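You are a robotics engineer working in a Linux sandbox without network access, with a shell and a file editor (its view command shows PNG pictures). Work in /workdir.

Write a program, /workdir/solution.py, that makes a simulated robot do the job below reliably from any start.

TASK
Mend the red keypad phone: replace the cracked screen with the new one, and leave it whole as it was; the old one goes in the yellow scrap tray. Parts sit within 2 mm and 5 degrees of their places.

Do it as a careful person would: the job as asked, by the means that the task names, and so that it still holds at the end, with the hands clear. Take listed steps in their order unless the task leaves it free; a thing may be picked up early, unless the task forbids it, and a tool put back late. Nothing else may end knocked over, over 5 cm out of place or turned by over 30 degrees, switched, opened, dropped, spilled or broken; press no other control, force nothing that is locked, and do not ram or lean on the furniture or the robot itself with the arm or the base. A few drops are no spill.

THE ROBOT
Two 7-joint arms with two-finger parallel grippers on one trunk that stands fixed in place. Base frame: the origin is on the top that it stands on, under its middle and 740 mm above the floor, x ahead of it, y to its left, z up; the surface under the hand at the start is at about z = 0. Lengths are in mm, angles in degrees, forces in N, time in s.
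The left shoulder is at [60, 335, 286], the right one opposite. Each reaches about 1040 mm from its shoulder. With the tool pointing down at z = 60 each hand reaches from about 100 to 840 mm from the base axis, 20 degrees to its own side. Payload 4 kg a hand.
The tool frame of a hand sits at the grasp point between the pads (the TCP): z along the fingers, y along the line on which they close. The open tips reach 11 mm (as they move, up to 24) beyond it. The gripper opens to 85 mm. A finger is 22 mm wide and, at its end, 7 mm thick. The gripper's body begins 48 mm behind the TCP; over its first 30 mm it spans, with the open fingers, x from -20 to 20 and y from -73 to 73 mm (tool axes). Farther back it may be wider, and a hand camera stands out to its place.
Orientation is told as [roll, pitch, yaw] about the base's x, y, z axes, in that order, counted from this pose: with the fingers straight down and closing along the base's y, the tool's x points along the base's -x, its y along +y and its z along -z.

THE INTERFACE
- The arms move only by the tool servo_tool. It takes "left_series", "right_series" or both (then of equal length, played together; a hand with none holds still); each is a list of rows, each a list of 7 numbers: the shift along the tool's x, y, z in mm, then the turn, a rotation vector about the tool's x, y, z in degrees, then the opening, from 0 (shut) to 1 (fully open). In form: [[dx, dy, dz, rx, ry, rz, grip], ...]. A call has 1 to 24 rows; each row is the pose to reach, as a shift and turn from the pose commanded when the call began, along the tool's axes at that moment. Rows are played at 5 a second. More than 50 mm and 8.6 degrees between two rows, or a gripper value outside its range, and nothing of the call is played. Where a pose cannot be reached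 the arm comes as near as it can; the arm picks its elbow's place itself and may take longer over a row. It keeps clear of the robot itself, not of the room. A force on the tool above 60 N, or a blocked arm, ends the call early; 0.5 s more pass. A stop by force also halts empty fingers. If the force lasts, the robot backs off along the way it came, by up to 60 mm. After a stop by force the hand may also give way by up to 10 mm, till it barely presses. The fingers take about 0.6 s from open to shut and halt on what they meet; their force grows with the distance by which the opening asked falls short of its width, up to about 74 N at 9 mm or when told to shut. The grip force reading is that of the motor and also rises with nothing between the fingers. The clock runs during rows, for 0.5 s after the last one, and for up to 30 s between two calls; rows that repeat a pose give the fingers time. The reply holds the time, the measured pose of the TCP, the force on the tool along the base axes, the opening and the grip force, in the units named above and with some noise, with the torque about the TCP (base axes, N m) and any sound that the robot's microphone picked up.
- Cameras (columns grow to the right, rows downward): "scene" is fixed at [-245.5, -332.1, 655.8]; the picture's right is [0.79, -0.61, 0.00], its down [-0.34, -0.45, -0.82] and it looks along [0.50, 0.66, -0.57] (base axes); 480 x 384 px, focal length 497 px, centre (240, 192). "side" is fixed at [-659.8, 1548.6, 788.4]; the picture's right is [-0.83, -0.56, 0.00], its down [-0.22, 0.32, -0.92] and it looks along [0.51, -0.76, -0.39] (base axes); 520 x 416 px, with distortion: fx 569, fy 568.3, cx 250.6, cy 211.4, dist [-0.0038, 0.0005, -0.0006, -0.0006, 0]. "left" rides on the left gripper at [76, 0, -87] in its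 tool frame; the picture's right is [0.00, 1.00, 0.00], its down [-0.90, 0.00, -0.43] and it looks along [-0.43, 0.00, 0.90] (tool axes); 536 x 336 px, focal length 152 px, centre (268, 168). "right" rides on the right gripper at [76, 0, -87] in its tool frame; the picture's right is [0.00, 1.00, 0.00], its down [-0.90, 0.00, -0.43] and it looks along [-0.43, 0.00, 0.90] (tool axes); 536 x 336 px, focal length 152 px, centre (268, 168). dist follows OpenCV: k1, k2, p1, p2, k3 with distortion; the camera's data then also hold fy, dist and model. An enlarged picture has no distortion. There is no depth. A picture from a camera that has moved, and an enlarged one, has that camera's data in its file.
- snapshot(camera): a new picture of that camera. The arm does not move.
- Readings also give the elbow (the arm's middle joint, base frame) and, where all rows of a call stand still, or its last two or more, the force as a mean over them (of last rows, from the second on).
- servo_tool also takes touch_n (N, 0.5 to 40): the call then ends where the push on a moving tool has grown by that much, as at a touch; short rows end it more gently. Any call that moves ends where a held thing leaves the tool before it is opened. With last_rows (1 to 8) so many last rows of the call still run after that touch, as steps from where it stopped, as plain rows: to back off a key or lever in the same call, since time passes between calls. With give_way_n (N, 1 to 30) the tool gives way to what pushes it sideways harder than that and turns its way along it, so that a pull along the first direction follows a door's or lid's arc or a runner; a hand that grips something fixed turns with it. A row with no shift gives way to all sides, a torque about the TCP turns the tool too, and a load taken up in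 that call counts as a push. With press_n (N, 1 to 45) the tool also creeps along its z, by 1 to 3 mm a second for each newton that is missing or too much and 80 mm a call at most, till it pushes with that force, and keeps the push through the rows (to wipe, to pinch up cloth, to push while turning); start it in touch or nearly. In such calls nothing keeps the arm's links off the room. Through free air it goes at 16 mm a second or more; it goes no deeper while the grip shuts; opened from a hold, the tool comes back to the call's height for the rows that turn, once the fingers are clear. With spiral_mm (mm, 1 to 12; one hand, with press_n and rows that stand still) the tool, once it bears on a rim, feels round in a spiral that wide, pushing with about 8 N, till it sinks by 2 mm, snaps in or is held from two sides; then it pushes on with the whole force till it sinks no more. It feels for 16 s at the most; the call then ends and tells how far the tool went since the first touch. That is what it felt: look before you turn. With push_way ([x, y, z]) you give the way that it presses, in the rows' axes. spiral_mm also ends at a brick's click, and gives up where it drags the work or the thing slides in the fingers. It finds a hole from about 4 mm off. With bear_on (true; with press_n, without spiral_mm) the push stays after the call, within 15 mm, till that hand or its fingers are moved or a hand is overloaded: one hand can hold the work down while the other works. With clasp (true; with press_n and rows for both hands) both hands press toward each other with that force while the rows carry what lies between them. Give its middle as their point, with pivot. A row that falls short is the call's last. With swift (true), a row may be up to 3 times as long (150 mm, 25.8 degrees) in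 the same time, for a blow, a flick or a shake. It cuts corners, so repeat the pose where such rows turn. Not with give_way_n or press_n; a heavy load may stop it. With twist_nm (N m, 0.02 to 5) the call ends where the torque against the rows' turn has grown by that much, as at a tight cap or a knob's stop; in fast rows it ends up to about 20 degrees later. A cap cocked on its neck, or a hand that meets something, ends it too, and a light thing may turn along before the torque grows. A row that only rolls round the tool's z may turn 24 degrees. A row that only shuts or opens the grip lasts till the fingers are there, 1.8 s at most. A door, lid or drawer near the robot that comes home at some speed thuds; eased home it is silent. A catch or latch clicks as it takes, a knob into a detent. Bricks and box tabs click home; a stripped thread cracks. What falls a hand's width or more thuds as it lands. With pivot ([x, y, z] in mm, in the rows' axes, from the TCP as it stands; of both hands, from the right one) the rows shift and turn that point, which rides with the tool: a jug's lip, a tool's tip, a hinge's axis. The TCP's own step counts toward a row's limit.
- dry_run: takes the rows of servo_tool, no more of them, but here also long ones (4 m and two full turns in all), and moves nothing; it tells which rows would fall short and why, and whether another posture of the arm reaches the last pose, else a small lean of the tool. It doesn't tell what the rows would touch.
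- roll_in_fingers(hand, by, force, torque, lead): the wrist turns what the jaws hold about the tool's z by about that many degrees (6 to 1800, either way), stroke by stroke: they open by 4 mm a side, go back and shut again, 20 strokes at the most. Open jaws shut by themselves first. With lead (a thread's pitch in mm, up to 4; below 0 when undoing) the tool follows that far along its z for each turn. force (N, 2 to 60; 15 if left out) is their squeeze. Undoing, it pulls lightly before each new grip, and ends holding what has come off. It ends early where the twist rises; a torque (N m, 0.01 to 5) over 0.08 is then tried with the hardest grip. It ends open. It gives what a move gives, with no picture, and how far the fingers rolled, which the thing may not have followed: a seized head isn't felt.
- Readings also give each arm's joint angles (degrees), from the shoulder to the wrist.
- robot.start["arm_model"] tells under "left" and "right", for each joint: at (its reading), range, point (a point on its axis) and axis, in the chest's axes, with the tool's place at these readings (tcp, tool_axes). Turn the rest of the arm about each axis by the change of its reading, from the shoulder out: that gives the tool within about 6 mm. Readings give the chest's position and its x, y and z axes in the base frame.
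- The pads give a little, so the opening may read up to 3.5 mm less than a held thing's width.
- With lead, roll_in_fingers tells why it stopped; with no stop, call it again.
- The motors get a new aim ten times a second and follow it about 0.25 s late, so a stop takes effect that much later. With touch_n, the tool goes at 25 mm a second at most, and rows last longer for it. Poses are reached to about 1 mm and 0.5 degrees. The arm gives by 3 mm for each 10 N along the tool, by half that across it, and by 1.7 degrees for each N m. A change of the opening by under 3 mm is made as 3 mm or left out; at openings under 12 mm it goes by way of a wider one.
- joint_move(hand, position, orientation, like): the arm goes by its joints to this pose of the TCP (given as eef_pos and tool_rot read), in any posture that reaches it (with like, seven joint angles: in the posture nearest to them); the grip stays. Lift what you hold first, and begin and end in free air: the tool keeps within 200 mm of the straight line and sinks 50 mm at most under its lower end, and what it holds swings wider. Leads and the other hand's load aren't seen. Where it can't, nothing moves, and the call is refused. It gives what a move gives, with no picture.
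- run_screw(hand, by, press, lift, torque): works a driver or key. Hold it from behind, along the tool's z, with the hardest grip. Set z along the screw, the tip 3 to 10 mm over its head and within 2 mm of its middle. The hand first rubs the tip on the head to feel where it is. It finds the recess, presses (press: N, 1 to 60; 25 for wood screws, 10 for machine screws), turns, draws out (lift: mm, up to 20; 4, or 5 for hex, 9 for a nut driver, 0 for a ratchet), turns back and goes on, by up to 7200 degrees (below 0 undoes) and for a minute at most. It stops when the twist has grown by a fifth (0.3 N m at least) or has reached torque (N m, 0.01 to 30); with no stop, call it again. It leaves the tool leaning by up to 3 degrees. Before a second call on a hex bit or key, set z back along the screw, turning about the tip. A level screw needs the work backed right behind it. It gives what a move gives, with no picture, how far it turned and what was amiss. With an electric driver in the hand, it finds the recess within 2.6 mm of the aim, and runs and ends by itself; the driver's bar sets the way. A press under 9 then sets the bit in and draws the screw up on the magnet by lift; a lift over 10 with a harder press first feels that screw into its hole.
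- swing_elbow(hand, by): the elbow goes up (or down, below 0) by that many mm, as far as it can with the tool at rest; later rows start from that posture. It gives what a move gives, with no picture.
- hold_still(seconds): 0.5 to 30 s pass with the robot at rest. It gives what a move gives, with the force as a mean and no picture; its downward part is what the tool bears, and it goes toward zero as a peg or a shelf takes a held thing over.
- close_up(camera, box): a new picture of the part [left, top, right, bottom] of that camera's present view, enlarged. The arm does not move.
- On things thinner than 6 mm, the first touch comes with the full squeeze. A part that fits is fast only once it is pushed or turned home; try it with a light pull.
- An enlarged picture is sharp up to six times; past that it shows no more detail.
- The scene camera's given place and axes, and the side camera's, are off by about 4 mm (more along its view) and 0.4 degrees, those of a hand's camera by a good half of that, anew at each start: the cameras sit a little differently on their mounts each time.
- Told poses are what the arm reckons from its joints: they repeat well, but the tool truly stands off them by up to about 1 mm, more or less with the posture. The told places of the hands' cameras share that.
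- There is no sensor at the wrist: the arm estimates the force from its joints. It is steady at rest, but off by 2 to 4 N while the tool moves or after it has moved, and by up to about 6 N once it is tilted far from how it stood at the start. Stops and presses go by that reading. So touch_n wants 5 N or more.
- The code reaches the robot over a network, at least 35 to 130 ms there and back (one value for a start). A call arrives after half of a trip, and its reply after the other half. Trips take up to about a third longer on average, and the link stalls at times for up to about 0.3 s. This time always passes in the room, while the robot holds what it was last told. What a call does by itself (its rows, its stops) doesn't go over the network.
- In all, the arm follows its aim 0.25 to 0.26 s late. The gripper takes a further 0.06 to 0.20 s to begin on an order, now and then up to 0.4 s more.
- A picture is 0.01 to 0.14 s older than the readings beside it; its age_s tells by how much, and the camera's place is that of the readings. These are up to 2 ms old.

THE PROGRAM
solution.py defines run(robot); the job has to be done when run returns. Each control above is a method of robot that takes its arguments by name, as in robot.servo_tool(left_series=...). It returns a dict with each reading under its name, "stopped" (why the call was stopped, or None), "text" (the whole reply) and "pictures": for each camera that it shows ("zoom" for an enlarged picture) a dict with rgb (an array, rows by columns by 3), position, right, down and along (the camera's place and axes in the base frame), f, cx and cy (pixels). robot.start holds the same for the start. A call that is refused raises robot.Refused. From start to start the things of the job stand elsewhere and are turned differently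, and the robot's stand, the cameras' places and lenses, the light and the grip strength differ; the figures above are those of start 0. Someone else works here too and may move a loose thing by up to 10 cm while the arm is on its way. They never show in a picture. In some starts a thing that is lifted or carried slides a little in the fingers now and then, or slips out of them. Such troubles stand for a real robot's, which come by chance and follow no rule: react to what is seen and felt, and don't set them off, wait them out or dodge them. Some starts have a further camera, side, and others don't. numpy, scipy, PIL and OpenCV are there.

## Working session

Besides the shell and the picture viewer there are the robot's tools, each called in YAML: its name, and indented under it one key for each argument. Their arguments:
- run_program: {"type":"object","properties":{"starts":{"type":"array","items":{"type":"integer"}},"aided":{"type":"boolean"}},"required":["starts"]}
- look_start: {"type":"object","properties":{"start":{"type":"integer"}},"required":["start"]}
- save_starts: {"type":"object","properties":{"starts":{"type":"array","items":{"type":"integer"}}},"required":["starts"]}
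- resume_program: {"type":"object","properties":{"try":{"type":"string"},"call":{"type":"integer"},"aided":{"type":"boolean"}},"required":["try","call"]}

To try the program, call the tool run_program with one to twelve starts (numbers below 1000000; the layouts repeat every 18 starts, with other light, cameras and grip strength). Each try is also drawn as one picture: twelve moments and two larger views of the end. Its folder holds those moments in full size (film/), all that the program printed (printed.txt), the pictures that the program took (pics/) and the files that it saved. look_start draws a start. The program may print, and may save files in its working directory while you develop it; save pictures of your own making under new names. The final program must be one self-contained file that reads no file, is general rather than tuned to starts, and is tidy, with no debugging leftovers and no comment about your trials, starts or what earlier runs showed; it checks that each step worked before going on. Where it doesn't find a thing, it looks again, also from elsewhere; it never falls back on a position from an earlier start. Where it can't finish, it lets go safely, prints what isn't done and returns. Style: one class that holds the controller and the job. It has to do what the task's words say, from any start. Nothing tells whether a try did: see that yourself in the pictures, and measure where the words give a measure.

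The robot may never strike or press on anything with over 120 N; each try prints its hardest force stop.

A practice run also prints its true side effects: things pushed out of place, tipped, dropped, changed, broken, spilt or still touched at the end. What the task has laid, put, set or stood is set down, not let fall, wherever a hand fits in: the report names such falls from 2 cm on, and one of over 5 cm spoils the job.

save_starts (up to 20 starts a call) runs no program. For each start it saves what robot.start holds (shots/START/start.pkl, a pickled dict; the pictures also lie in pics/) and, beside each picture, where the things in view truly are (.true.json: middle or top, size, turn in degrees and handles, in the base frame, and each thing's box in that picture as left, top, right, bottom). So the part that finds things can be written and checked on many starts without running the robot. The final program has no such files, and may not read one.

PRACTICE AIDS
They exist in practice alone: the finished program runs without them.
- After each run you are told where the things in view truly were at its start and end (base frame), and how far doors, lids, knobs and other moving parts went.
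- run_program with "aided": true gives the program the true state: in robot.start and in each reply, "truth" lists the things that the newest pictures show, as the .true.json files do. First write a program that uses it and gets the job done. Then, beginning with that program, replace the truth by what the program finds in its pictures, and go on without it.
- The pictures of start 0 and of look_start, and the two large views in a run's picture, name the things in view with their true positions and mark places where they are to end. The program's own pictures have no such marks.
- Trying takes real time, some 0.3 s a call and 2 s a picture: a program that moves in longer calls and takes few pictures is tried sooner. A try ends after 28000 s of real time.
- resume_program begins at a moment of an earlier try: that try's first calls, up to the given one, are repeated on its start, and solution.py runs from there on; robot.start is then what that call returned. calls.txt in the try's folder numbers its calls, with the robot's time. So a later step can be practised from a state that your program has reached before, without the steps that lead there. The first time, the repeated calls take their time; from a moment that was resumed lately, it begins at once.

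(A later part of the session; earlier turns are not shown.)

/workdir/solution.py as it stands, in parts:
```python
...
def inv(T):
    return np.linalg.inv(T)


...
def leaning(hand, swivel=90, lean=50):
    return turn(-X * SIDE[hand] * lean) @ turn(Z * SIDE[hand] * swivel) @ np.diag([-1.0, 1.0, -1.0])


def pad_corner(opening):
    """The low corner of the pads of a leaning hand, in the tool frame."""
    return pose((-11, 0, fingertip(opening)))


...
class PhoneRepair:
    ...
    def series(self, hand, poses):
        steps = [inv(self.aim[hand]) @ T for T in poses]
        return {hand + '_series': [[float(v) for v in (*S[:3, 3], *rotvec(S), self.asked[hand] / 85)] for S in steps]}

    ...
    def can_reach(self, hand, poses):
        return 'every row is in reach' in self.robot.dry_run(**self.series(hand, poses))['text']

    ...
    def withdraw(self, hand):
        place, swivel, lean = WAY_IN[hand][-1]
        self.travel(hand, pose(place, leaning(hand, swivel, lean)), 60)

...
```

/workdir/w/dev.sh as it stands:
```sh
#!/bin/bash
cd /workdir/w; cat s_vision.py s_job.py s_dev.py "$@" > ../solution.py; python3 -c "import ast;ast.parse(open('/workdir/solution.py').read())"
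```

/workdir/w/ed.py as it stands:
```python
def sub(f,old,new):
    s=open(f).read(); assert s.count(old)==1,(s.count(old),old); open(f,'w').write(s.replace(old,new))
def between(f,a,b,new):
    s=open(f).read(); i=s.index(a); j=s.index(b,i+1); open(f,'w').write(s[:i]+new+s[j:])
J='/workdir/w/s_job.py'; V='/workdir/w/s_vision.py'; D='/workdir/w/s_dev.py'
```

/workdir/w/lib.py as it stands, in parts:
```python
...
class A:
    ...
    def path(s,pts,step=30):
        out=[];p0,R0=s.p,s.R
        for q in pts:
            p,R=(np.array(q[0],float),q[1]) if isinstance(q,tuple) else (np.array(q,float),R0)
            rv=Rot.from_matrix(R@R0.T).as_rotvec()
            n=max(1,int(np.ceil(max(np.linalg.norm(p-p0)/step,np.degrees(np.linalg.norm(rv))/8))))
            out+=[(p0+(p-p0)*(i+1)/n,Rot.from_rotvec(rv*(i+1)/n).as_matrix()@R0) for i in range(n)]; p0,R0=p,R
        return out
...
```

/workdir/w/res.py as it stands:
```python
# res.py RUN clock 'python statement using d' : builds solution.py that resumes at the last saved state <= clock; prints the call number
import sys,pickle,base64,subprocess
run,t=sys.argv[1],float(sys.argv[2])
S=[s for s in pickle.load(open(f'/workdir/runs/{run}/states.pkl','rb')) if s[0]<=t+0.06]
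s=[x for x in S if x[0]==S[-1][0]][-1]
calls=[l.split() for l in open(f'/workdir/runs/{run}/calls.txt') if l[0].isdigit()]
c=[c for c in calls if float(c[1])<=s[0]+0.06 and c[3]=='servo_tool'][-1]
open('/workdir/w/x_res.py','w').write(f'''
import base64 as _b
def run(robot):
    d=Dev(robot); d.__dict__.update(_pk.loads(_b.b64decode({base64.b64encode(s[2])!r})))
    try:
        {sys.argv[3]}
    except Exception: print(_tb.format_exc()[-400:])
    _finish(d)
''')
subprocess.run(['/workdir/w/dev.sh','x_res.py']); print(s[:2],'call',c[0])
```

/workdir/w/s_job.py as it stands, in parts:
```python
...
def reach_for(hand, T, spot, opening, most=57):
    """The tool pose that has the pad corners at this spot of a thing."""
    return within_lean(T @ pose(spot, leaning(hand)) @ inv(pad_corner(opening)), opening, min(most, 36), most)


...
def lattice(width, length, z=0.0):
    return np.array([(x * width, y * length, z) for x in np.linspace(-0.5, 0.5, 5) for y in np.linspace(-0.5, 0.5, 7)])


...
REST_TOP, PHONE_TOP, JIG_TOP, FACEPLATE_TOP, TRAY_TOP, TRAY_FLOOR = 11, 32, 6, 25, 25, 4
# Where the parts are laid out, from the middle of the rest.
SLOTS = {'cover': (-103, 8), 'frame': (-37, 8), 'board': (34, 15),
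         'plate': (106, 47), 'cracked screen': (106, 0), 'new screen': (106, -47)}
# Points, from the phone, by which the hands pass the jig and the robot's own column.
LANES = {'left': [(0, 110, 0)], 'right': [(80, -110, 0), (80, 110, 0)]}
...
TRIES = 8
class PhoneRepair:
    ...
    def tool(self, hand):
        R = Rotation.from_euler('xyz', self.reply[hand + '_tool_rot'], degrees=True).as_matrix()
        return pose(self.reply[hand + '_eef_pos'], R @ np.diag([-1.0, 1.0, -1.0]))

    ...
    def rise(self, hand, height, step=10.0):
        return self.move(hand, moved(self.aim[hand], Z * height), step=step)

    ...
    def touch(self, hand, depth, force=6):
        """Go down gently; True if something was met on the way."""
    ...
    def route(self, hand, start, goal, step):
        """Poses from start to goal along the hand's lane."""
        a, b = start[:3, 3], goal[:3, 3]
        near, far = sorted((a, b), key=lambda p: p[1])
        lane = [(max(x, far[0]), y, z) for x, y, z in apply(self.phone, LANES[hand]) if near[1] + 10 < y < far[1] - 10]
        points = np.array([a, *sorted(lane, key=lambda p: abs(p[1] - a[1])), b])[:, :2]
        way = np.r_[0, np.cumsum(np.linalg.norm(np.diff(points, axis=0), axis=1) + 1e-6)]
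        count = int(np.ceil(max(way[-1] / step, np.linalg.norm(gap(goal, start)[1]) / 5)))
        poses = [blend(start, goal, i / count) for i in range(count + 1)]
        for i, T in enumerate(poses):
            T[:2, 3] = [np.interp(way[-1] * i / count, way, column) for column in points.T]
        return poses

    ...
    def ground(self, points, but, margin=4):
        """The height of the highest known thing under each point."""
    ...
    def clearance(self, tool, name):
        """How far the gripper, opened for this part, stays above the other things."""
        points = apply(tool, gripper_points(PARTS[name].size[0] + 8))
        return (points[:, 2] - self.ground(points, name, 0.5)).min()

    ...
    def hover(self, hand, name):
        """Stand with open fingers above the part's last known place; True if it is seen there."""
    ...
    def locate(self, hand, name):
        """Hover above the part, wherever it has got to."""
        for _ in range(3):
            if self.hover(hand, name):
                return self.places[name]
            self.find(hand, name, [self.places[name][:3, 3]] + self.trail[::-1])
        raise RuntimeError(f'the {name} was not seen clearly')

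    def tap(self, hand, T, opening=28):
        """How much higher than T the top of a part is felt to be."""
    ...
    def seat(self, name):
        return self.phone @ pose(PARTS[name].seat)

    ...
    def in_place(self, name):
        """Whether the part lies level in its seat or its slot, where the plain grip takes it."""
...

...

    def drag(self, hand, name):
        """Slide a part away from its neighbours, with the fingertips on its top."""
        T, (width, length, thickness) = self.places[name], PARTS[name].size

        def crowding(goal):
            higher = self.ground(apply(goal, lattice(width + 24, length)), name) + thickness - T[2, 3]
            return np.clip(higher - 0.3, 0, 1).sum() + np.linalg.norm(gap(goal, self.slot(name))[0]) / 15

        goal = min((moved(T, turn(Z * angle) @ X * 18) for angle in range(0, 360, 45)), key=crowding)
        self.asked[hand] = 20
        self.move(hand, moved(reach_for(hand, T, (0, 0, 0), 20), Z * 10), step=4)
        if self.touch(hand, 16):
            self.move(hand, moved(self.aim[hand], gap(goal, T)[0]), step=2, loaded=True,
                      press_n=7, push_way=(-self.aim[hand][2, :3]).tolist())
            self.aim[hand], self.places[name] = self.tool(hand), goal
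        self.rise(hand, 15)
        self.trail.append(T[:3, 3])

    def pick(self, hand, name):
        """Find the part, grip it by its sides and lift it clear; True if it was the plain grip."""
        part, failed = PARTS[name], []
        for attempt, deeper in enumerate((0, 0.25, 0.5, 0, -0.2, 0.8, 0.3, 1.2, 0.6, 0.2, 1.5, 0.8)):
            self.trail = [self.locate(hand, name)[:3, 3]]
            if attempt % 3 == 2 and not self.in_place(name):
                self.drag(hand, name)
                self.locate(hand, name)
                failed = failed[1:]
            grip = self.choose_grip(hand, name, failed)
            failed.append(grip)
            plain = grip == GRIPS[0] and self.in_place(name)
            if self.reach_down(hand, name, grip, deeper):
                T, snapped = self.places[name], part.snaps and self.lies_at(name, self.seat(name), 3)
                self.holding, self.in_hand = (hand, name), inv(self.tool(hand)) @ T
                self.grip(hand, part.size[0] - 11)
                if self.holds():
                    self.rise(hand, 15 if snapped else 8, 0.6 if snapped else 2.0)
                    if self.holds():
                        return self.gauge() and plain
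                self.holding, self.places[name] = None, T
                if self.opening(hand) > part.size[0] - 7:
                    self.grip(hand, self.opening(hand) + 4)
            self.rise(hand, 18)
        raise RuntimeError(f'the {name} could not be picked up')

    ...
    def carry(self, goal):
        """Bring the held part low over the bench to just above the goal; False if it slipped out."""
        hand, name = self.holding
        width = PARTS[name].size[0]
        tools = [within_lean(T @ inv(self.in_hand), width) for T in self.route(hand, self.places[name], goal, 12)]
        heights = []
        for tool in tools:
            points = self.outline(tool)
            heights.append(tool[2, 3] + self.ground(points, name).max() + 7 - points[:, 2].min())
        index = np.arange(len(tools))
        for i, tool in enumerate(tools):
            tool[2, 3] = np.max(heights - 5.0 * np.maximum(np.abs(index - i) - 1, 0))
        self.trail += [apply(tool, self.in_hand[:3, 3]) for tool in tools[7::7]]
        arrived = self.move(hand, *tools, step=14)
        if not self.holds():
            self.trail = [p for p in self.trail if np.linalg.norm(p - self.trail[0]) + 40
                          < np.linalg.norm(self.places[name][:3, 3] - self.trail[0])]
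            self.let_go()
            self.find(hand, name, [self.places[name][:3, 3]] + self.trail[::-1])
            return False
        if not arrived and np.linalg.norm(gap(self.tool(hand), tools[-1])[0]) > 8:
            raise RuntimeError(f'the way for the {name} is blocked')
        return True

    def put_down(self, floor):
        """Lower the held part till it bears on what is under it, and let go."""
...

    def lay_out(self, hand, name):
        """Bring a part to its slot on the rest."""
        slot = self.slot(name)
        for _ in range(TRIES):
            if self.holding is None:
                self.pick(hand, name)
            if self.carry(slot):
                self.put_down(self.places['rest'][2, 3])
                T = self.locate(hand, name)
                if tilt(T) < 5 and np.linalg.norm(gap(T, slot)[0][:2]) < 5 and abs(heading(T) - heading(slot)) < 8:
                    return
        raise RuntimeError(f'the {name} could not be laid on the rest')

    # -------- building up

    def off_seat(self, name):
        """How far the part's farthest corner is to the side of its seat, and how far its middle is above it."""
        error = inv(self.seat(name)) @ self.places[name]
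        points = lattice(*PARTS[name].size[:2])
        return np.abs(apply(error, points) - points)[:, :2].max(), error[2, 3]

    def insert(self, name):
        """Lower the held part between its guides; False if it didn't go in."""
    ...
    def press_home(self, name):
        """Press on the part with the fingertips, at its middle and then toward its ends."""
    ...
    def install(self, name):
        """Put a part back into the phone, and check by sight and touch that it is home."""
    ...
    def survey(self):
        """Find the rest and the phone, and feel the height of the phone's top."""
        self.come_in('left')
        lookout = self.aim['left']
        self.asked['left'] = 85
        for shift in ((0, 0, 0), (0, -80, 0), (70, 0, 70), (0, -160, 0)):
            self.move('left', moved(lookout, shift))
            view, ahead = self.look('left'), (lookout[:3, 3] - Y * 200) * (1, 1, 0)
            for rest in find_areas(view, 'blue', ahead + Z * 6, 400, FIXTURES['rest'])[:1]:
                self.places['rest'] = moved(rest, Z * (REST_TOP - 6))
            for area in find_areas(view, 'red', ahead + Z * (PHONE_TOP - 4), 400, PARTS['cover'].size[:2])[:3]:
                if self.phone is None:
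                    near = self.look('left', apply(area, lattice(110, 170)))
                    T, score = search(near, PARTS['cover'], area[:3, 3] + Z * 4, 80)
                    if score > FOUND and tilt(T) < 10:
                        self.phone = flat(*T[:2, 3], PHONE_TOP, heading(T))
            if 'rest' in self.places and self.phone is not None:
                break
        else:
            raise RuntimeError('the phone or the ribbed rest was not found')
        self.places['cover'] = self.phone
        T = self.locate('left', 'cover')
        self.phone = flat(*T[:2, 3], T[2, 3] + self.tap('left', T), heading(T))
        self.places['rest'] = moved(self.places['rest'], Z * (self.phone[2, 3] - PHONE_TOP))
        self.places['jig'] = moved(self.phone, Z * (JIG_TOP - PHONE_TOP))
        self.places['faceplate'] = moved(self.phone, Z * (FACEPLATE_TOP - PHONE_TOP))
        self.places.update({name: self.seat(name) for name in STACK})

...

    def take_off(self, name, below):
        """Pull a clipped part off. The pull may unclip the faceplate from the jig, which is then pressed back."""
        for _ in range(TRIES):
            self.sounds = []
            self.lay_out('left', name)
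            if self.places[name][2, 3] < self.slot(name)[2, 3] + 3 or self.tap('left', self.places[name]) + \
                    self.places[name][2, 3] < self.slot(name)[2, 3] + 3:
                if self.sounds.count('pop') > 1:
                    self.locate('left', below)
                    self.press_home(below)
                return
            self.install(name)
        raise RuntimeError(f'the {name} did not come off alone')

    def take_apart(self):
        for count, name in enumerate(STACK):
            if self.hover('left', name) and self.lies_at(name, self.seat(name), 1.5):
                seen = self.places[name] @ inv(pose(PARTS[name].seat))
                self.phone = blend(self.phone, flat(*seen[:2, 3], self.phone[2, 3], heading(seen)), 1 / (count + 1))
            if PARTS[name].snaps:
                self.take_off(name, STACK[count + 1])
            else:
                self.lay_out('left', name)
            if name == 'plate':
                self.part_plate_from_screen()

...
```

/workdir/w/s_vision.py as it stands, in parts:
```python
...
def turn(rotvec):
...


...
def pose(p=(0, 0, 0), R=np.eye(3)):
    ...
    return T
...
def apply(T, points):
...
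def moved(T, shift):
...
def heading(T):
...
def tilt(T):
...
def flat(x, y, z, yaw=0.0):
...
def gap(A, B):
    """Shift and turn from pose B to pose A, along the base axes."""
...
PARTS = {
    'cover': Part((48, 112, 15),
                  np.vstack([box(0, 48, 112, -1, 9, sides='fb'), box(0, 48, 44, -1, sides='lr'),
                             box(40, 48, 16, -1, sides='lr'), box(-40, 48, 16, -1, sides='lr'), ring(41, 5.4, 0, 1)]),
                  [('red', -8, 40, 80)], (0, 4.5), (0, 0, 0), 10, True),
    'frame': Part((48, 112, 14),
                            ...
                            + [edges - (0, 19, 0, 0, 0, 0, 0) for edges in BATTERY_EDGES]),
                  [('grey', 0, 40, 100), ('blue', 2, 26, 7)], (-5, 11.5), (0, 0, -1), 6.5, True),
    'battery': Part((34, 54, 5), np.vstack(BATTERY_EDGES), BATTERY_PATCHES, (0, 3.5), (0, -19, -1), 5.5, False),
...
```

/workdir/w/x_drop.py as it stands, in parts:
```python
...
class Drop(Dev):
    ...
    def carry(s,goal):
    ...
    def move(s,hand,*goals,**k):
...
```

```bash
cd /workdir; cat > w/p1.py <<'E'
import sys; sys.path.insert(0,'/workdir/w')
from ed import *
between(J,"SLOTS = {","# Points, from the phone","""SLOTS = {'cover': (-103, 15), 'frame': (-37, 11), 'board': (97, 16),
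         'plate': (31, 47), 'cracked screen': (31, 0), 'new screen': (31, -47)}
""")
sub(J,"lane = [(max(x, far[0]), y, z) for x, y, z in apply(self.phone, LANES[hand]) if near[1] + 10 < y < far[1] - 10]",
      "lane = [p for p in apply(self.phone, LANES[hand]) if min(a[1], b[1]) + 10 < p[1] < max(a[1], b[1]) - 10]")
sub(J,"        near, far = sorted((a, b), key=lambda p: p[1])\n","")
between(J,"    def drag(","    def pick(",'''    def drag(self, hand, name):
        """Slide a part toward even ground, with the shut fingertips on its top."""
        T, (width, length, _) = self.places[name], PARTS[name].size

        def unevenness(goal):
            heights = self.ground(apply(goal, lattice(width + 24, length)), name)
            return heights.std() + np.linalg.norm(gap(goal, self.slot(name))[0]) / 30

        level = flat(*T[:3, 3], heading(T))
        goal = min((moved(level, turn(Z * angle) @ X * 22) for angle in range(0, 360, 45)), key=unevenness)
        self.asked[hand] = 0
        self.move(hand, moved(reach_for(hand, level, (0, 0, 0), 0), Z * 14), step=4)
        if self.touch(hand, 20):
            self.move(hand, moved(self.aim[hand], gap(goal, level)[0]), step=2, loaded=True,
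                      press_n=7, push_way=(-self.aim[hand][2, :3]).tolist())
            self.aim[hand], self.places[name] = self.tool(hand), goal
        self.rise(hand, 15)

''')
sub(J,'''            self.trail = [self.locate(hand, name)[:3, 3]]
            if attempt % 3 == 2 and not self.in_place(name):
                self.drag(hand, name)
                self.locate(hand, name)
                failed = failed[1:]
''','''            self.trail = [self.locate(hand, name)[:3, 3]]
            leans_aside = abs(self.places[name][2, 0]) > 0.12
            if len(failed) >= (1 if leans_aside else 2) and not self.in_place(name):
                self.drag(hand, name)
                self.locate(hand, name)
                failed = []
''')
sub(J,"self.rise(hand, 15 if snapped else 8, 0.6 if snapped else 2.0)","self.rise(hand, 15 if snapped else 8, 0.35 if snapped else 2.0)")
sub(J,"heights.append(tool[2, 3] + self.ground(points, name).max() + 7 - points[:, 2].min())",
"room = min(points[:, 2].min() - self.ground(points, name).max(), self.clearance(tool, name) + 1)\n            heights.append(tool[2, 3] + 7 - room)")
between(J,"    def lay_out(","    # -------- building up",'''    def lay_out(self, hand, name):
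        """Bring a part to its slot on the rest; if it dips between the ribs, a little beside that."""
        nudge = 0
        for _ in range(TRIES):
            if self.holding is None:
                self.pick(hand, name)
            slot = self.slot(name) @ pose(Y * nudge)
            if self.carry(slot):
                self.put_down(self.places['rest'][2, 3])
                T = self.locate(hand, name)
                if tilt(T) >= 5:
                    nudge = -3 if nudge > 0 else 3
                elif np.linalg.norm(gap(T, slot)[0][:2]) < 5 and abs(heading(T) - heading(slot)) < 8:
                    return
        raise RuntimeError(f'the {name} could not be laid on the rest')

''')
between(J,"    def take_off(","    def take_apart(",'''    def take_off(self, name, below):
        """Pull a clipped part off. What is under it may come loose or come along, and is then pressed back."""
        for _ in range(TRIES):
            self.sounds = []
            self.lay_out('left', name)
            if self.hover('left', below) or self.tap('left', self.seat(below)) > -2.5:
                if self.sounds.count('pop') > 1:
                    self.press_home(below)
                return
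            self.install(name)
        raise RuntimeError(f'the {name} did not come off alone')

''')
sub(J,"ahead + Z * 6, 400","ahead + Z * 2, 400"); sub(J,"Z * (REST_TOP - 6)","Z * (REST_TOP - 2)")
sub(V,"(-5, 11.5)","(-5, 9.5)")
E
python3 w/p1.py; w/dev.sh x_drop.py
```

```text
(no output)
```

run_program:
  starts: [0,2,12,14,15,16,3,4]
  aided: true

```text
start 0: the program ran to its end; ended at 629 s after 506 calls; force stops 0; side effects: none; picture: runs/038_start0/film.png
truly, at the start (base frame, mm): new screen middle [214.0, 168.0, 13.0], turned -98.0 degrees; inner frame middle [175.0, 340.0, 24.0], turned -90.0 degrees; red battery cover middle [175.0, 340.0, 24.0], turned -90.0 degrees; yellow scrap tray top [80.0, 155.0, 4.0], turned -90.0 degrees; keypad phone leaflet middle [441.0, 221.0, 133.0], turned -83.0 degrees; screen rest middle [209.0, 169.0, 6.0], turned -98.0 degrees; ribbed rest middle [155.0, 540.0, 6.0], turned -90.0 degrees; yellow scrap tray middle [80.0, 155.0, 13.0], turned -90.0 degrees
truly, at the end (base frame, mm): new screen middle [175.0, 366.0, 18.0], turned -90.0 degrees; inner frame middle [175.0, 340.0, 24.0], turned -90.0 degrees; red battery cover middle [175.0, 340.0, 24.0], turned -90.0 degrees; cracked screen middle [74.0, 157.0, 6.0], turned -55.0 degrees; yellow scrap tray top [80.0, 155.0, 4.0], turned -90.0 degrees; screen rest middle [209.0, 169.0, 6.0], turned -98.0 degrees; ribbed rest middle [156.0, 539.0, 6.0], turned -90.0 degrees; keypad phone leaflet middle [441.0, 221.0, 133.0], turned -83.0 degrees; yellow scrap tray middle [80.0, 155.0, 13.0], turned -90.0 degrees
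Done: the phone is whole with its new screen, and the cracked one is in the scrap tray.
629.2 |cov@37 181,342,4: F c- |fra@91 176,449,8: F c- p31 press_home |boa@156 251,547,-21: F c- F |new@298 165,373,12: F c- g(0.34, 57) |new@321 180,433,-17: F c- g(0, 38) |cra@398 222,498,-13: F c- p12 p32- p36 |cov@568 176,409,9: F c- p9

start 2: the program ran to its end; ended at 617 s after 510 calls; force stops 0; side effects: none; picture: runs/038_start2/film.png
truly, at the start (base frame, mm): new screen middle [213.0, 168.0, 13.0], turned -90.0 degrees; inner frame middle [175.0, 340.0, 24.0], turned -90.0 degrees; red battery cover middle [175.0, 340.0, 24.0], turned -90.0 degrees; yellow scrap tray top [80.0, 155.0, 4.0], turned -90.0 degrees; keypad phone leaflet middle [472.0, 265.0, 133.0], turned -95.0 degrees; screen rest middle [208.0, 168.0, 6.0], turned -90.0 degrees; ribbed rest middle [155.0, 540.0, 6.0], turned -90.0 degrees; yellow scrap tray middle [80.0, 155.0, 13.0], turned -90.0 degrees
truly, at the end (base frame, mm): new screen middle [175.0, 366.0, 18.0], turned -90.0 degrees; inner frame middle [175.0, 340.0, 24.0], turned -90.0 degrees; red battery cover middle [175.0, 340.0, 24.0], turned -90.0 degrees; cracked screen middle [76.0, 157.0, 6.0], turned -55.0 degrees; yellow scrap tray top [80.0, 155.0, 4.0], turned -90.0 degrees; screen rest middle [208.0, 168.0, 6.0], turned -90.0 degrees; ribbed rest middle [157.0, 538.0, 6.0], turned -90.0 degrees; yellow scrap tray middle [80.0, 155.0, 13.0], turned -90.0 degrees; keypad phone leaflet middle [472.0, 265.0, 133.0], turned -95.0 degrees
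Done: the phone is whole with its new screen, and the cracked one is in the scrap tray.
616.7 |cov@40 45,554,-8: F c- |fra@87 163,468,-8: F c- |boa@138 254,550,-12: F c- |pla@181 185,566,-17: F c- |cra@217 175,460,-8: F c- F |new@266 247,252,-13: F c- |cra@356 266,233,-1: F c- p24 |fra@464 155,470,-5: F c- p36- p40 |cov@554 173,441,12: F c- p13

start 12: the program ran to its end; ended at 611 s after 481 calls; force stops 0; side effects: none; picture: runs/038_start12/film.png
truly, at the start (base frame, mm): new screen middle [212.0, 149.0, 13.0], turned -101.0 degrees; red faceplate middle [175.0, 340.0, 19.0], turned -90.0 degrees; inner frame middle [175.0, 340.0, 24.0], turned -90.0 degrees; red battery cover middle [175.0, 340.0, 24.0], turned -90.0 degrees; yellow scrap tray top [80.0, 155.0, 4.0], turned -90.0 degrees; keypad phone leaflet middle [434.0, 350.0, 133.0], turned -84.0 degrees; screen rest middle [207.0, 150.0, 6.0], turned -101.0 degrees; ribbed rest middle [155.0, 540.0, 6.0], turned -90.0 degrees
truly, at the end (base frame, mm): new screen middle [175.0, 366.0, 18.0], turned -90.0 degrees; red faceplate middle [175.0, 340.0, 19.0], turned -90.0 degrees; inner frame middle [175.0, 340.0, 24.0], turned -90.0 degrees; red battery cover middle [175.0, 340.0, 24.0], turned -90.0 degrees; cracked screen middle [76.0, 158.0, 6.0], turned -55.0 degrees; yellow scrap tray top [80.0, 155.0, 4.0], turned -90.0 degrees; screen rest middle [207.0, 150.0, 6.0], turned -101.0 degrees; ribbed rest middle [154.0, 537.0, 6.0], turned -90.0 degrees; yellow scrap tray middle [80.0, 155.0, 13.0], turned -90.0 degrees; keypad phone leaflet middle [434.0, 350.0, 133.0], turned -84.0 degrees
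Done: the phone is whole with its new screen, and the cracked one is in the scrap tray.
611.0 |fra@70 146,494,11: F c- |boa@118 164,390,17: F c- g(0.18, 57) |pla@164 163,378,21: F c- g(0.34, 57) |cra@202 175,369,21: F c- g(0.34, 57) F |cra@313 212,487,-15: F c- |pla@375 186,491,-15: F c- p19 |fra@484 162,355,-10: F c- p37- p44 p15

start 14: the program ran to its end; ended at 613 s after 507 calls; force stops 0; side effects: none; picture: runs/038_start14/film.png
truly, at the start (base frame, mm): new screen middle [256.0, 141.0, 13.0], turned -83.0 degrees; red faceplate middle [175.0, 340.0, 19.0], turned -90.0 degrees; inner frame middle [175.0, 340.0, 24.0], turned -90.0 degrees; red battery cover middle [175.0, 340.0, 24.0], turned -90.0 degrees; yellow scrap tray top [80.0, 155.0, 4.0], turned -90.0 degrees; keypad phone leaflet middle [448.0, 399.0, 133.0], turned -82.0 degrees; screen rest middle [251.0, 140.0, 6.0], turned -83.0 degrees; ribbed rest middle [155.0, 540.0, 6.0], turned -90.0 degrees
truly, at the end (base frame, mm): new screen middle [175.0, 366.0, 18.0], turned -90.0 degrees; red faceplate middle [175.0, 340.0, 19.0], turned -90.0 degrees; inner frame middle [175.0, 340.0, 24.0], turned -90.0 degrees; red battery cover middle [175.0, 340.0, 24.0], turned -89.0 degrees; cracked screen middle [77.0, 153.0, 6.0], turned -56.0 degrees; yellow scrap tray top [80.0, 155.0, 4.0], turned -90.0 degrees; screen rest middle [251.0, 140.0, 6.0], turned -83.0 degrees; ribbed rest middle [155.0, 540.0, 6.0], turned -90.0 degrees; yellow scrap tray middle [80.0, 155.0, 13.0], turned -90.0 degrees; keypad phone leaflet middle [448.0, 399.0, 133.0], turned -82.0 degrees
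Done: the phone is whole with its new screen, and the cracked one is in the scrap tray.
613.0 |cov@43 74,541,-2: F c- p23 press_home |boa@133 171,461,-13: F c- g(-0.18, 57) |pla@182 182,490,1: F c- F |new@250 257,377,-14: F c- g(0, 38) |new@296 174,435,15: F c- |cra@365 245,330,-21: F c- g(0.18, 24) r- g(0.34, 38) |pla@437 170,418,-6: F c- g(0.18, 57) p22 p34- p36 p17

start 15: the program ran to its end; ended at 337 s after 268 calls; force stops 0; side effects: none; picture: runs/038_start15/film.png
truly, at the start (base frame, mm): new screen middle [215.0, 205.0, 13.0], turned -92.0 degrees; red faceplate middle [175.0, 340.0, 19.0], turned -90.0 degrees; inner frame middle [175.0, 340.0, 24.0], turned -90.0 degrees; red battery cover middle [175.0, 340.0, 24.0], turned -90.0 degrees; yellow scrap tray top [80.0, 155.0, 4.0], turned -90.0 degrees; keypad phone leaflet middle [463.0, 235.0, 133.0], turned -84.0 degrees; screen rest middle [210.0, 205.0, 6.0], turned -92.0 degrees; ribbed rest middle [155.0, 540.0, 6.0], turned -90.0 degrees
truly, at the end (base frame, mm): key mat middle [175.0, 315.0, 19.0], turned -90.0 degrees; new screen middle [184.0, 493.0, 13.0], turned -90.0 degrees; backing plate middle [185.0, 587.0, 12.0], turned -90.0 degrees; keypad battery middle [117.0, 532.0, 23.0], turned -90.0 degrees; red faceplate middle [175.0, 340.0, 19.0], turned -90.0 degrees; keypad board middle [252.0, 557.0, 12.0], turned -90.0 degrees; inner frame middle [117.0, 552.0, 18.0], turned -90.0 degrees; red battery cover middle [51.0, 556.0, 19.0], turned -90.0 degrees; cracked screen middle [186.0, 541.0, 13.0], turned -90.0 degrees; yellow scrap tray top [80.0, 155.0, 4.0], turned -90.0 degrees; ribbed rest middle [155.0, 540.0, 6.0], turned -90.0 degrees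; screen rest middle [210.0, 205.0, 6.0], turned -92.0 degrees; yellow scrap tray middle [80.0, 155.0, 13.0], turned -90.0 degrees; keypad phone leaflet middle [463.0, 235.0, 133.0], turned -84.0 degrees
Stopped: the new screen was not found. Not done: fit the new screen, scrap the cracked screen, fit the plate, fit the board, fit the frame, fit the cover.
337.0 |fra@77 167,470,17: F c- |boa@127 170,413,3: F c- !the held thing left th F c- g(0, 24) F |new@231 248,241,12: F c- g(0.34, 24) !reach !reach !reach F !the arm was blocked (f !the arm was blocked (u r- !the arm was blocked (h !the arm was blocked (h !the arm was blocked (u !the arm was blocked (u r- !the arm was blocked (f !the arm was blocked (u !the arm was blocked (u !the arm was blocked (f r- !the arm was blocked (h !the arm was blocked (u g(-0.18, 57) !the arm was blocked (u !the arm was blocked (f r- !the arm was blocked (u !the arm was blocked (u g(0.18, 57) !the arm was blocked (f !the arm was blocked (f r- !the arm was blocked (u !the arm was blocked (u !the arm was blocked (u !the arm was blocked (a !the arm was blocked (a !the arm was blocked (a !the arm was blocked (a !the arm was blocked (a !the arm was blocked (a !the arm was blocked (a !the arm was blocked (a !the arm was blocked (a

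start 16: the program ran to its end; ended at 580 s after 466 calls; force stops 0; side effects: none; picture: runs/038_start16/film.png
truly, at the start (base frame, mm): new screen middle [232.0, 142.0, 13.0], turned -96.0 degrees; red faceplate middle [175.0, 340.0, 19.0], turned -90.0 degrees; inner frame middle [175.0, 340.0, 24.0], turned -90.0 degrees; red battery cover middle [175.0, 340.0, 24.0], turned -90.0 degrees; yellow scrap tray top [80.0, 155.0, 4.0], turned -90.0 degrees; keypad phone leaflet middle [469.0, 279.0, 133.0], turned -97.0 degrees; screen rest middle [227.0, 143.0, 6.0], turned -96.0 degrees; yellow scrap tray middle [80.0, 155.0, 13.0], turned -90.0 degrees; ribbed rest middle [155.0, 540.0, 6.0], turned -90.0 degrees
truly, at the end (base frame, mm): new screen middle [175.0, 366.0, 18.0], turned -90.0 degrees; red faceplate middle [175.0, 340.0, 19.0], turned -90.0 degrees; inner frame middle [175.0, 340.0, 24.0], turned -90.0 degrees; red battery cover middle [175.0, 340.0, 24.0], turned -90.0 degrees; cracked screen middle [77.0, 157.0, 6.0], turned -55.0 degrees; yellow scrap tray top [80.0, 155.0, 4.0], turned -90.0 degrees; screen rest middle [227.0, 143.0, 6.0], turned -96.0 degrees; ribbed rest middle [155.0, 539.0, 6.0], turned -90.0 degrees; yellow scrap tray middle [80.0, 155.0, 13.0], turned -90.0 degrees; keypad phone leaflet middle [469.0, 279.0, 133.0], turned -97.0 degrees
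Done: the phone is whole with its new screen, and the cracked one is in the scrap tray.
579.8 |pla@125 183,463,-14: F c- g(-0.34, 57) |cra@167 176,429,-7: F c- F |new@217 258,298,-20: F c- g(-0.18, 57) |cra@296 258,286,-17: F c- |boa@371 222,517,2: F c- p24 |fra@435 175,432,-8: F c- p27 |cov@513 165,416,20: F c- p20

start 3: the program ran to its end; ended at 642 s after 490 calls; force stops 0; side effects: none; picture: runs/038_start3/film.png
truly, at the start (base frame, mm): new screen middle [268.0, 199.0, 13.0], turned -69.0 degrees; red faceplate middle [175.0, 340.0, 19.0], turned -90.0 degrees; inner frame middle [175.0, 340.0, 24.0], turned -90.0 degrees; red battery cover middle [175.0, 340.0, 24.0], turned -90.0 degrees; yellow scrap tray top [80.0, 155.0, 4.0], turned -90.0 degrees; keypad phone leaflet middle [479.0, 214.0, 133.0], turned -93.0 degrees; screen rest middle [263.0, 197.0, 6.0], turned -69.0 degrees; ribbed rest middle [155.0, 540.0, 6.0], turned -90.0 degrees; yellow scrap tray middle [80.0, 155.0, 13.0], turned -90.0 degrees
truly, at the end (base frame, mm): new screen middle [175.0, 366.0, 18.0], turned -90.0 degrees; red faceplate middle [175.0, 340.0, 19.0], turned -90.0 degrees; inner frame middle [175.0, 340.0, 24.0], turned -90.0 degrees; red battery cover middle [175.0, 340.0, 24.0], turned -90.0 degrees; cracked screen middle [75.0, 157.0, 6.0], turned -55.0 degrees; yellow scrap tray top [80.0, 155.0, 4.0], turned -90.0 degrees; ribbed rest middle [155.0, 540.0, 6.0], turned -90.0 degrees; screen rest middle [263.0, 197.0, 6.0], turned -69.0 degrees; yellow scrap tray middle [80.0, 155.0, 13.0], turned -90.0 degrees; keypad phone leaflet middle [479.0, 214.0, 133.0], turned -93.0 degrees
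Done: the phone is whole with its new screen, and the cracked one is in the scrap tray.
642.0 |boa@108 183,470,-14: F c- g(-0.18, 57) |cra@176 177,399,4: F c- !reach F g(-0.18, 57) F |new@240 256,219,-20: F c- g(-0.34, 57) |new@290 169,471,6: F c- g(-0.18, 57) |cra@368 256,355,3: F c- p22 |fra@497 164,407,-0: F c- p29 |cov@579 106,498,15: F c- p12

start 4: the program ran to its end; ended at 605 s after 502 calls; force stops 0; side effects: none; picture: runs/038_start4/film.png
truly, at the start (base frame, mm): new screen middle [213.0, 136.0, 13.0], turned -84.0 degrees; red faceplate middle [175.0, 340.0, 19.0], turned -90.0 degrees; inner frame middle [175.0, 340.0, 24.0], turned -90.0 degrees; red battery cover middle [175.0, 340.0, 24.0], turned -90.0 degrees; yellow scrap tray top [80.0, 155.0, 4.0], turned -90.0 degrees; keypad phone leaflet middle [453.0, 222.0, 133.0], turned -90.0 degrees; screen rest middle [208.0, 135.0, 6.0], turned -84.0 degrees; ribbed rest middle [155.0, 540.0, 6.0], turned -90.0 degrees; yellow scrap tray middle [80.0, 155.0, 13.0], turned -90.0 degrees
truly, at the end (base frame, mm): new screen middle [175.0, 366.0, 18.0], turned -90.0 degrees; red faceplate middle [175.0, 340.0, 19.0], turned -90.0 degrees; inner frame middle [175.0, 340.0, 24.0], turned -90.0 degrees; red battery cover middle [175.0, 340.0, 24.0], turned -90.0 degrees; cracked screen middle [79.0, 158.0, 6.0], turned -55.0 degrees; yellow scrap tray top [80.0, 155.0, 4.0], turned -90.0 degrees; screen rest middle [208.0, 135.0, 6.0], turned -84.0 degrees; ribbed rest middle [155.0, 540.0, 6.0], turned -90.0 degrees; keypad phone leaflet middle [453.0, 222.0, 133.0], turned -90.0 degrees; yellow scrap tray middle [80.0, 155.0, 13.0], turned -90.0 degrees
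Done: the phone is whole with its new screen, and the cracked one is in the scrap tray.
605.0 |cov@38 112,500,21: F c- |fra@88 147,517,12: F c- |boa@138 243,557,13: F c- |pla@186 176,441,11: F c- |cra@223 195,540,1: F c- F |new@296 170,425,11: F c- p24 |fra@462 173,362,6: F c- !the held thing left th i- p33 p22
```

```bash
cd /workdir; awk '$1>=228 && $1<=290' runs/038_start15/log.txt | sed -E 's/ +/ /g; s/\[ /[/g' | cut -c1-330 | head -60
```

```text
 228.1 measure #43 new screen [216.99 203.85 23.32] r[-0. -0. -1.99] free 0.94 dz -1.1 d [0.85 0.18 -0.01] true [216.0, 205.0, 20.0] -2.0 1 w 34.0
 228.1 < pick False
 228.1 > carry [185.04 493.08 14.43] r[0. 0. 0.]
 231.1 ** |new@231 248,241,12:
 236.2 > find right new screen ..
 237.5 < found #44 [246.9 241.01 5.48] r[0. 0. 10.31] true [246.0, 241.0, 5.0] 10.0 0
 237.5 < carry False
 237.5 > pick right new screen
 240.8 measure #45 new screen [247.22 241.4 3.41] r[0. 0. 10.37] free 0.93 dz 1.5 d [0.32 0.39 -2.06] true [246.0, 241.0, 5.0] 10.0 0 w 43.6
 240.8 > choose_grip right new screen ..
 240.8 < choose_grip (0.34, 24)
 240.8 > reach_down right new screen .. 0
 243.9 settle [-0.05 0.2 0.39] [-0.1 -0.02 0.03] 1s
 246.4 touch 8.8 True [0.5 0. -6.1] [0.1 0.02 0. ]
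 246.4 < reach_down True
 248.7 measure #46 new screen [247.32 241.44 13.44] r[0.33 0.98 9.93] free 0.88 dz -0.0 d [1.2 -0.06 2.43] true [246.0, 242.0, 13.0] 10.0 0 w 34.0
 248.7 < pick False
 248.7 > carry [185.04 493.08 14.43] r[0. 0. 0.]
 255.2 < carry True
 255.2 > put_down 11.031657775059486
 257.6 touch 13.4 True [-0.6 0.1 -6.5] [-0.1 -0. 0.1]
 260.2 !! right ['right hand out of reach, approached as far as the arm can: row 1 (row 1: the arm would meet the other arm; short by 15.0 mm and 0.0 degrees)'] [184.4 507.8 59.9] goal [185.32 482.25 53.86]
 260.2 measure #47 new screen [184.6 493.37 14.42] r[0. 0. 0.2] free 1.00 dz -1.1 d [-0.71 0.31 -0.01] true [184.0, 493.0, 13.0] 0.0 0 w 42.8
 261.5 !! right ['right hand out of reach, approached as far as the arm can: row 1 (row 1: the arm would meet the other arm; short by 16.0 mm and 0.0 degrees)'] [184. 507.9 59.8] goal [260. 100. 170.]
 261.5 > install new screen
 261.5 > pick left new screen
 264.9 measure #48 new screen None free 0.00 dz 2.6 d None true [184.0, 493.0, 13.0] 0.0 0 w 44.8
 264.9 > find left new screen ..
 270.7 !! left ['left hand out of reach, approached as far as the arm can: row 3 (row 3: the arm would meet the other arm; short by 4.0 mm and 0.0 degrees)'] [226.3 559.2 99.6] goal [229.6 564.74 100.51]
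 270.7 < found #50 [184.19 494.42 17.28] r[0. 0. 0.03] true [184.0, 493.0, 13.0] 0.0 0
 274.1 !! left stopped in row 5 (right hand): the arm was blocked (forearm on the other arm); the commanded pose is now the m [] [194.9 512.9 67.1] goal [184.19 505.23 56.71]
 274.1 measure #51 new screen [183.41 493.25 14.43] r[-0. 0. 0.45] free 0.86 dz 1.7 d [-0.78 -1.17 -2.85] true [184.0, 493.0, 13.0] 0.0 0 w 45.2
 274.1 > choose_grip left new screen ..
 274.1 < choose_grip (0, 57)
 274.1 > reach_down left new screen .. 0
 275.9 !! left stopped in row 5 (left hand): the arm was blocked (upper arm on the other arm); the commanded pose is now the [] [198.9 507.6 53.4] goal [183.32 504.06 40.36]
 275.9 settle [15.58 3.54 13.04] [-0.23 1.28 0.62] 2s
 275.9 < reach_down False
 276.9 !! left stopped in row 2 (right hand): the arm was blocked (hand on the other arm); the commanded pose is now the meas [] [201.2 508.8 59. ] goal [198.9 507.6 71.4]
 277.9 !! left stopped in row 2 (right hand): the arm was blocked (hand on the other arm); the commanded pose is now the meas [] [203.6 508.8 65.1] goal [183.32 504.06 53.86]
 277.9 measure #52 new screen [183.88 493.92 19.28] r[4.65 0.63 0.41] free 0.92 dz 0.5 d [0.47 0.67 4.84] true [184.0, 493.0, 13.0] 0.0 0 w 42.8
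 278.9 !! left stopped in row 3 (left hand): the arm was blocked (upper arm on the other arm); the commanded pose is now the [] [205.1 507.8 71. ] goal [184.07 502.8 59.68]
 278.9 measure #53 new screen [183.92 493.64 19.33] r[5.38 0.51 0.62] free 0.99 dz 0.2 d [0.04 -0.29 0.05] true [184.0, 493.0, 13.0] 0.0 0 w 43.6
 278.9 > choose_grip left new screen ..
 278.9 < choose_grip (0, 57)
 278.9 > reach_down left new screen .. 0.25
 280.4 !! left stopped in row 5 (left hand): the arm was blocked (upper arm on the other arm); the commanded pose is now the [] [206. 505.6 60.8] goal [183.97 502.74 47.19]
 280.4 settle [22.03 2.86 13.61] [-1.7 0.46 0.67] 2s
 280.4 < reach_down False
 281.0 !! left stopped in row 1 (right hand): the arm was blocked (forearm on the other arm); the commanded pose is now the m [] [207.4 505.2 60.8] goal [206. 505.6 78.8]
 282.2 !! left stopped in row 3 (left hand): the arm was blocked (upper arm on the other arm); the commanded pose is now the [] [206.8 505.2 75.1] goal [184.03 502.2 59.81]
 282.2 measure #54 new screen [183.28 493.22 14.43] r[-0. -0. 0.55] free 0.91 dz 0.3 d [-0.64 -0.41 -4.9 ] true [184.0, 493.0, 13.0] 0.0 0 w 45.6
 283.3 !! left stopped in row 3 (left hand): the arm was blocked (upper arm on the other arm); the commanded pose is now the [] [206.6 505.5 75.4] goal [183.18 504.03 53.86]
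 283.3 measure #55 new screen [183.54 493. 14.43] r[-0. -0. 0.79] free 0.94 dz 0.7 d [0.26 -0.22 0. ] true [184.0, 493.0, 13.0] 0.0 0 w 44.0
 283.3 > choose_grip left new screen ..
 283.3 < choose_grip (0, 57)
 283.3 > reach_down left new screen .. 0.5
 284.3 !! left stopped in row 2 (right hand): the arm was blocked (forearm on the other arm); the commanded pose is now the m [] [207.4 504.6 74. ] goal [183.4 503.81 40.36]
 284.3 settle [24. 0.79 33.64] [5.02 -0.91 1.82] 1s
 284.3 < reach_down False
```

View /workdir/runs/038_start15/film.png

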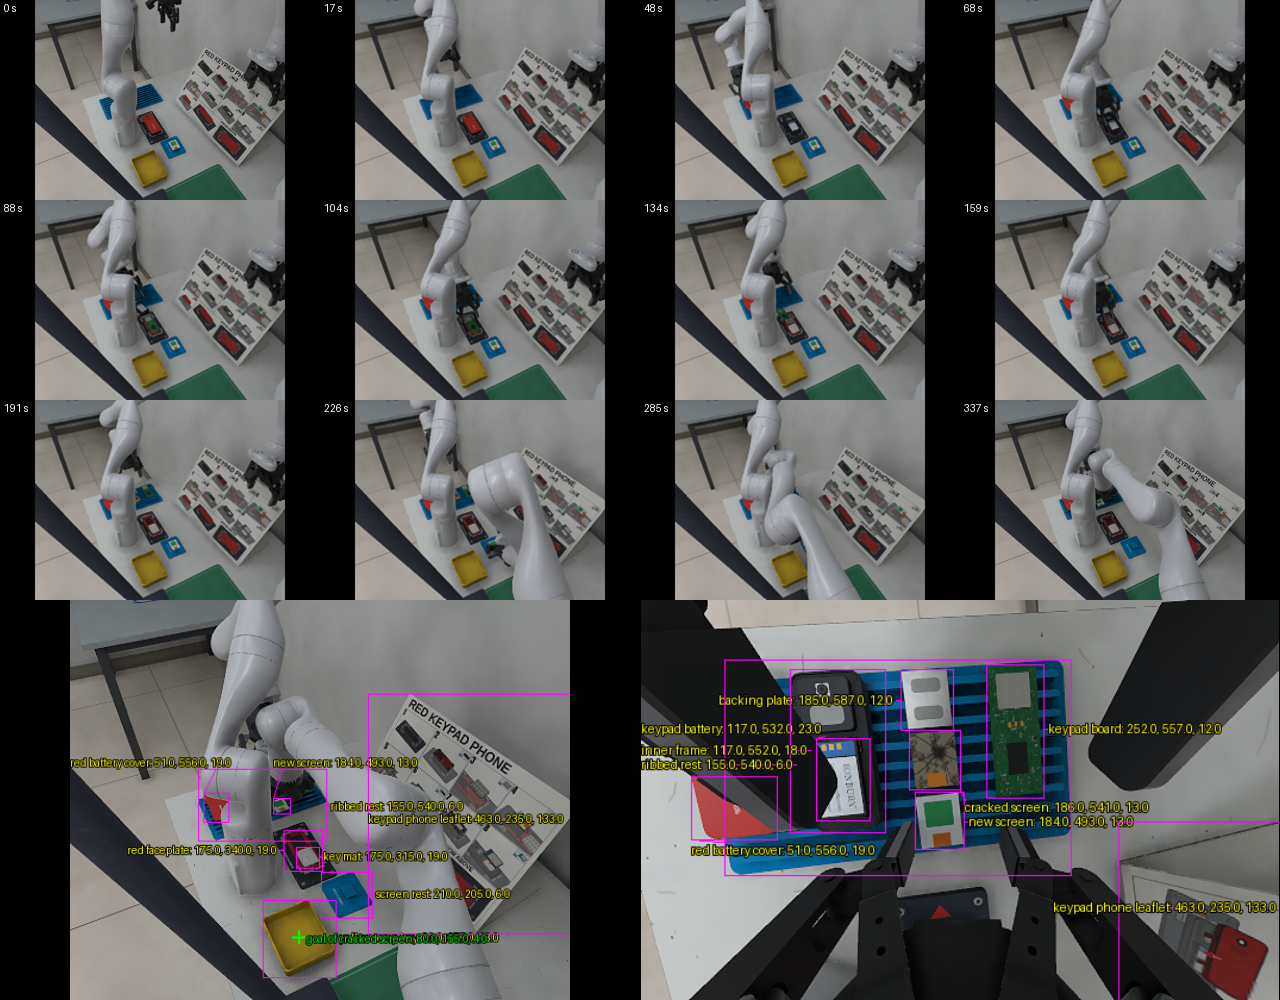

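```bash
cd /workdir; cat > w/x_t.py <<'E'

def trial(d):
    def probe():
        out=[]
        for lean in (24,38,50,57):
            row=''
            for y in (450,493,540,587):
                for z in (14,60):
                    T=flat(186,y,z); g=T@pose(R=leaning('right',90,lean))@inv(pad_corner(34))
                    via=moved(d.aim['right'],X*60)
                    t=d.robot.dry_run(**d.series('right',[via,moved(g,X*70),g]))['text']
                    row+='+' if 'every row is in reach' in t else 'o' if 'other arm' in t else '-'
                row+=' '
            out.append(row)
        return out
    print(d.reply['left_elbow'],d.reply['right_elbow'],d.tool('left')[:3,3])
    for s in ((40,0,0),(40,0,10),(0,0,16),(0,20,16)): print(s,d.can_reach('right',[moved(d.aim['right'],s)]))
    d.move('right',moved(d.aim['right'],(40,0,10)))
    print(probe())
    for p in ((60,700,190),(0,760,200),(165,800,200)):
        ok=d.move('left',pose(p,leaning('left'))); print(p,ok,d.reply['left_elbow'],d.reply['left_joint angles'],probe())
    d.withdraw('left'); print(d.reply['left_elbow'],d.reply['left_joint angles'])
    d.withdraw('right'); print(d.tool('right')[:3,3])
E
python3 w/res.py 038_start15 261.5 "trial(d)"; cat w/x_t.py >> solution.py; python3 w/vw.py 038_start15 3 0.8 42 44 45
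```

```text
(261.5, ('pick', 'left', 'new screen')) call 208
```

View /workdir/w/a.png

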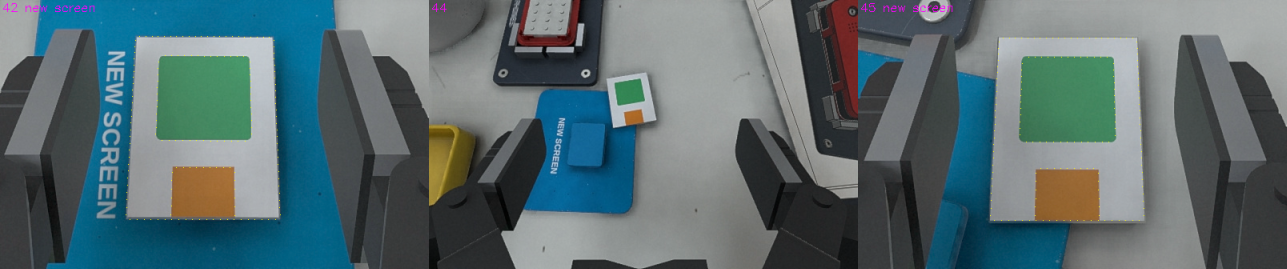

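resume_program:
  try: "038_start15"
  call: 208
  aided: true

```text
start 15: the program ran to its end; ended at 279 s after 140 calls; force stops 0; side effects: none; picture: runs/039_start15/film.png
truly, at the start (base frame, mm): new screen middle [215.0, 205.0, 13.0], turned -92.0 degrees; red faceplate middle [175.0, 340.0, 19.0], turned -90.0 degrees; inner frame middle [175.0, 340.0, 24.0], turned -90.0 degrees; red battery cover middle [175.0, 340.0, 24.0], turned -90.0 degrees; yellow scrap tray top [80.0, 155.0, 4.0], turned -90.0 degrees; keypad phone leaflet middle [463.0, 235.0, 133.0], turned -84.0 degrees; screen rest middle [210.0, 205.0, 6.0], turned -92.0 degrees; ribbed rest middle [155.0, 540.0, 6.0], turned -90.0 degrees
truly, at the end (base frame, mm): key mat middle [175.0, 315.0, 19.0], turned -90.0 degrees; new screen middle [184.0, 493.0, 13.0], turned -90.0 degrees; backing plate middle [185.0, 587.0, 12.0], turned -90.0 degrees; keypad battery middle [117.0, 532.0, 23.0], turned -90.0 degrees; red faceplate middle [175.0, 340.0, 19.0], turned -90.0 degrees; keypad board middle [252.0, 557.0, 12.0], turned -90.0 degrees; inner frame middle [117.0, 552.0, 18.0], turned -90.0 degrees; red battery cover middle [51.0, 556.0, 19.0], turned -90.0 degrees; cracked screen middle [186.0, 541.0, 13.0], turned -90.0 degrees; yellow scrap tray top [80.0, 155.0, 4.0], turned -90.0 degrees; ribbed rest middle [155.0, 540.0, 6.0], turned -90.0 degrees; screen rest middle [210.0, 205.0, 6.0], turned -92.0 degrees; yellow scrap tray middle [80.0, 155.0, 13.0], turned -90.0 degrees; keypad phone leaflet middle [463.0, 235.0, 133.0], turned -84.0 degrees
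[247.1, 618.9, 527.1] [93.9, 83.1, 359.1] [165.  639.7 169.3]
(40, 0, 0) True
(40, 0, 10) True
(0, 0, 16) False
(0, 20, 16) False
['-- -- -- -- ', '-- -- -- -- ', '-- -- -- -- ', '-- -- -- -- ']
(60, 700, 190) True [177.9, 670.9, 503.0] [-69.7, 58.3, 45.7, 68.0, -19.7, 115.2, -154.1] ['-- -- -- -- ', '-- -- -- -- ', '-- -- -- -- ', '-- -- -- -- ']
(0, 760, 200) False [36.9, 682.1, 515.0] [-92.8, 57.0, 2.1, 54.9, 2.2, 117.4, -175.5] ['-- -- -- -- ', '-- -- -- -- ', '-- -- -- -- ', '-- -- -- -- ']
(165, 800, 200) False [53.1, 684.0, 513.9] [-90.2, 57.2, 4.9, 54.0, -0.5, 117.5, -175.1] ['-- -- -- -- ', '-- -- -- -- ', '-- -- -- -- ', '-- -- -- -- ']
[185.0, 625.8, 557.2] [-66.1, 49.5, 23.8, 81.5, -17.8, 103.5, -175.2]
[259.  100.  169.4]
279.4 !reach !reach
```

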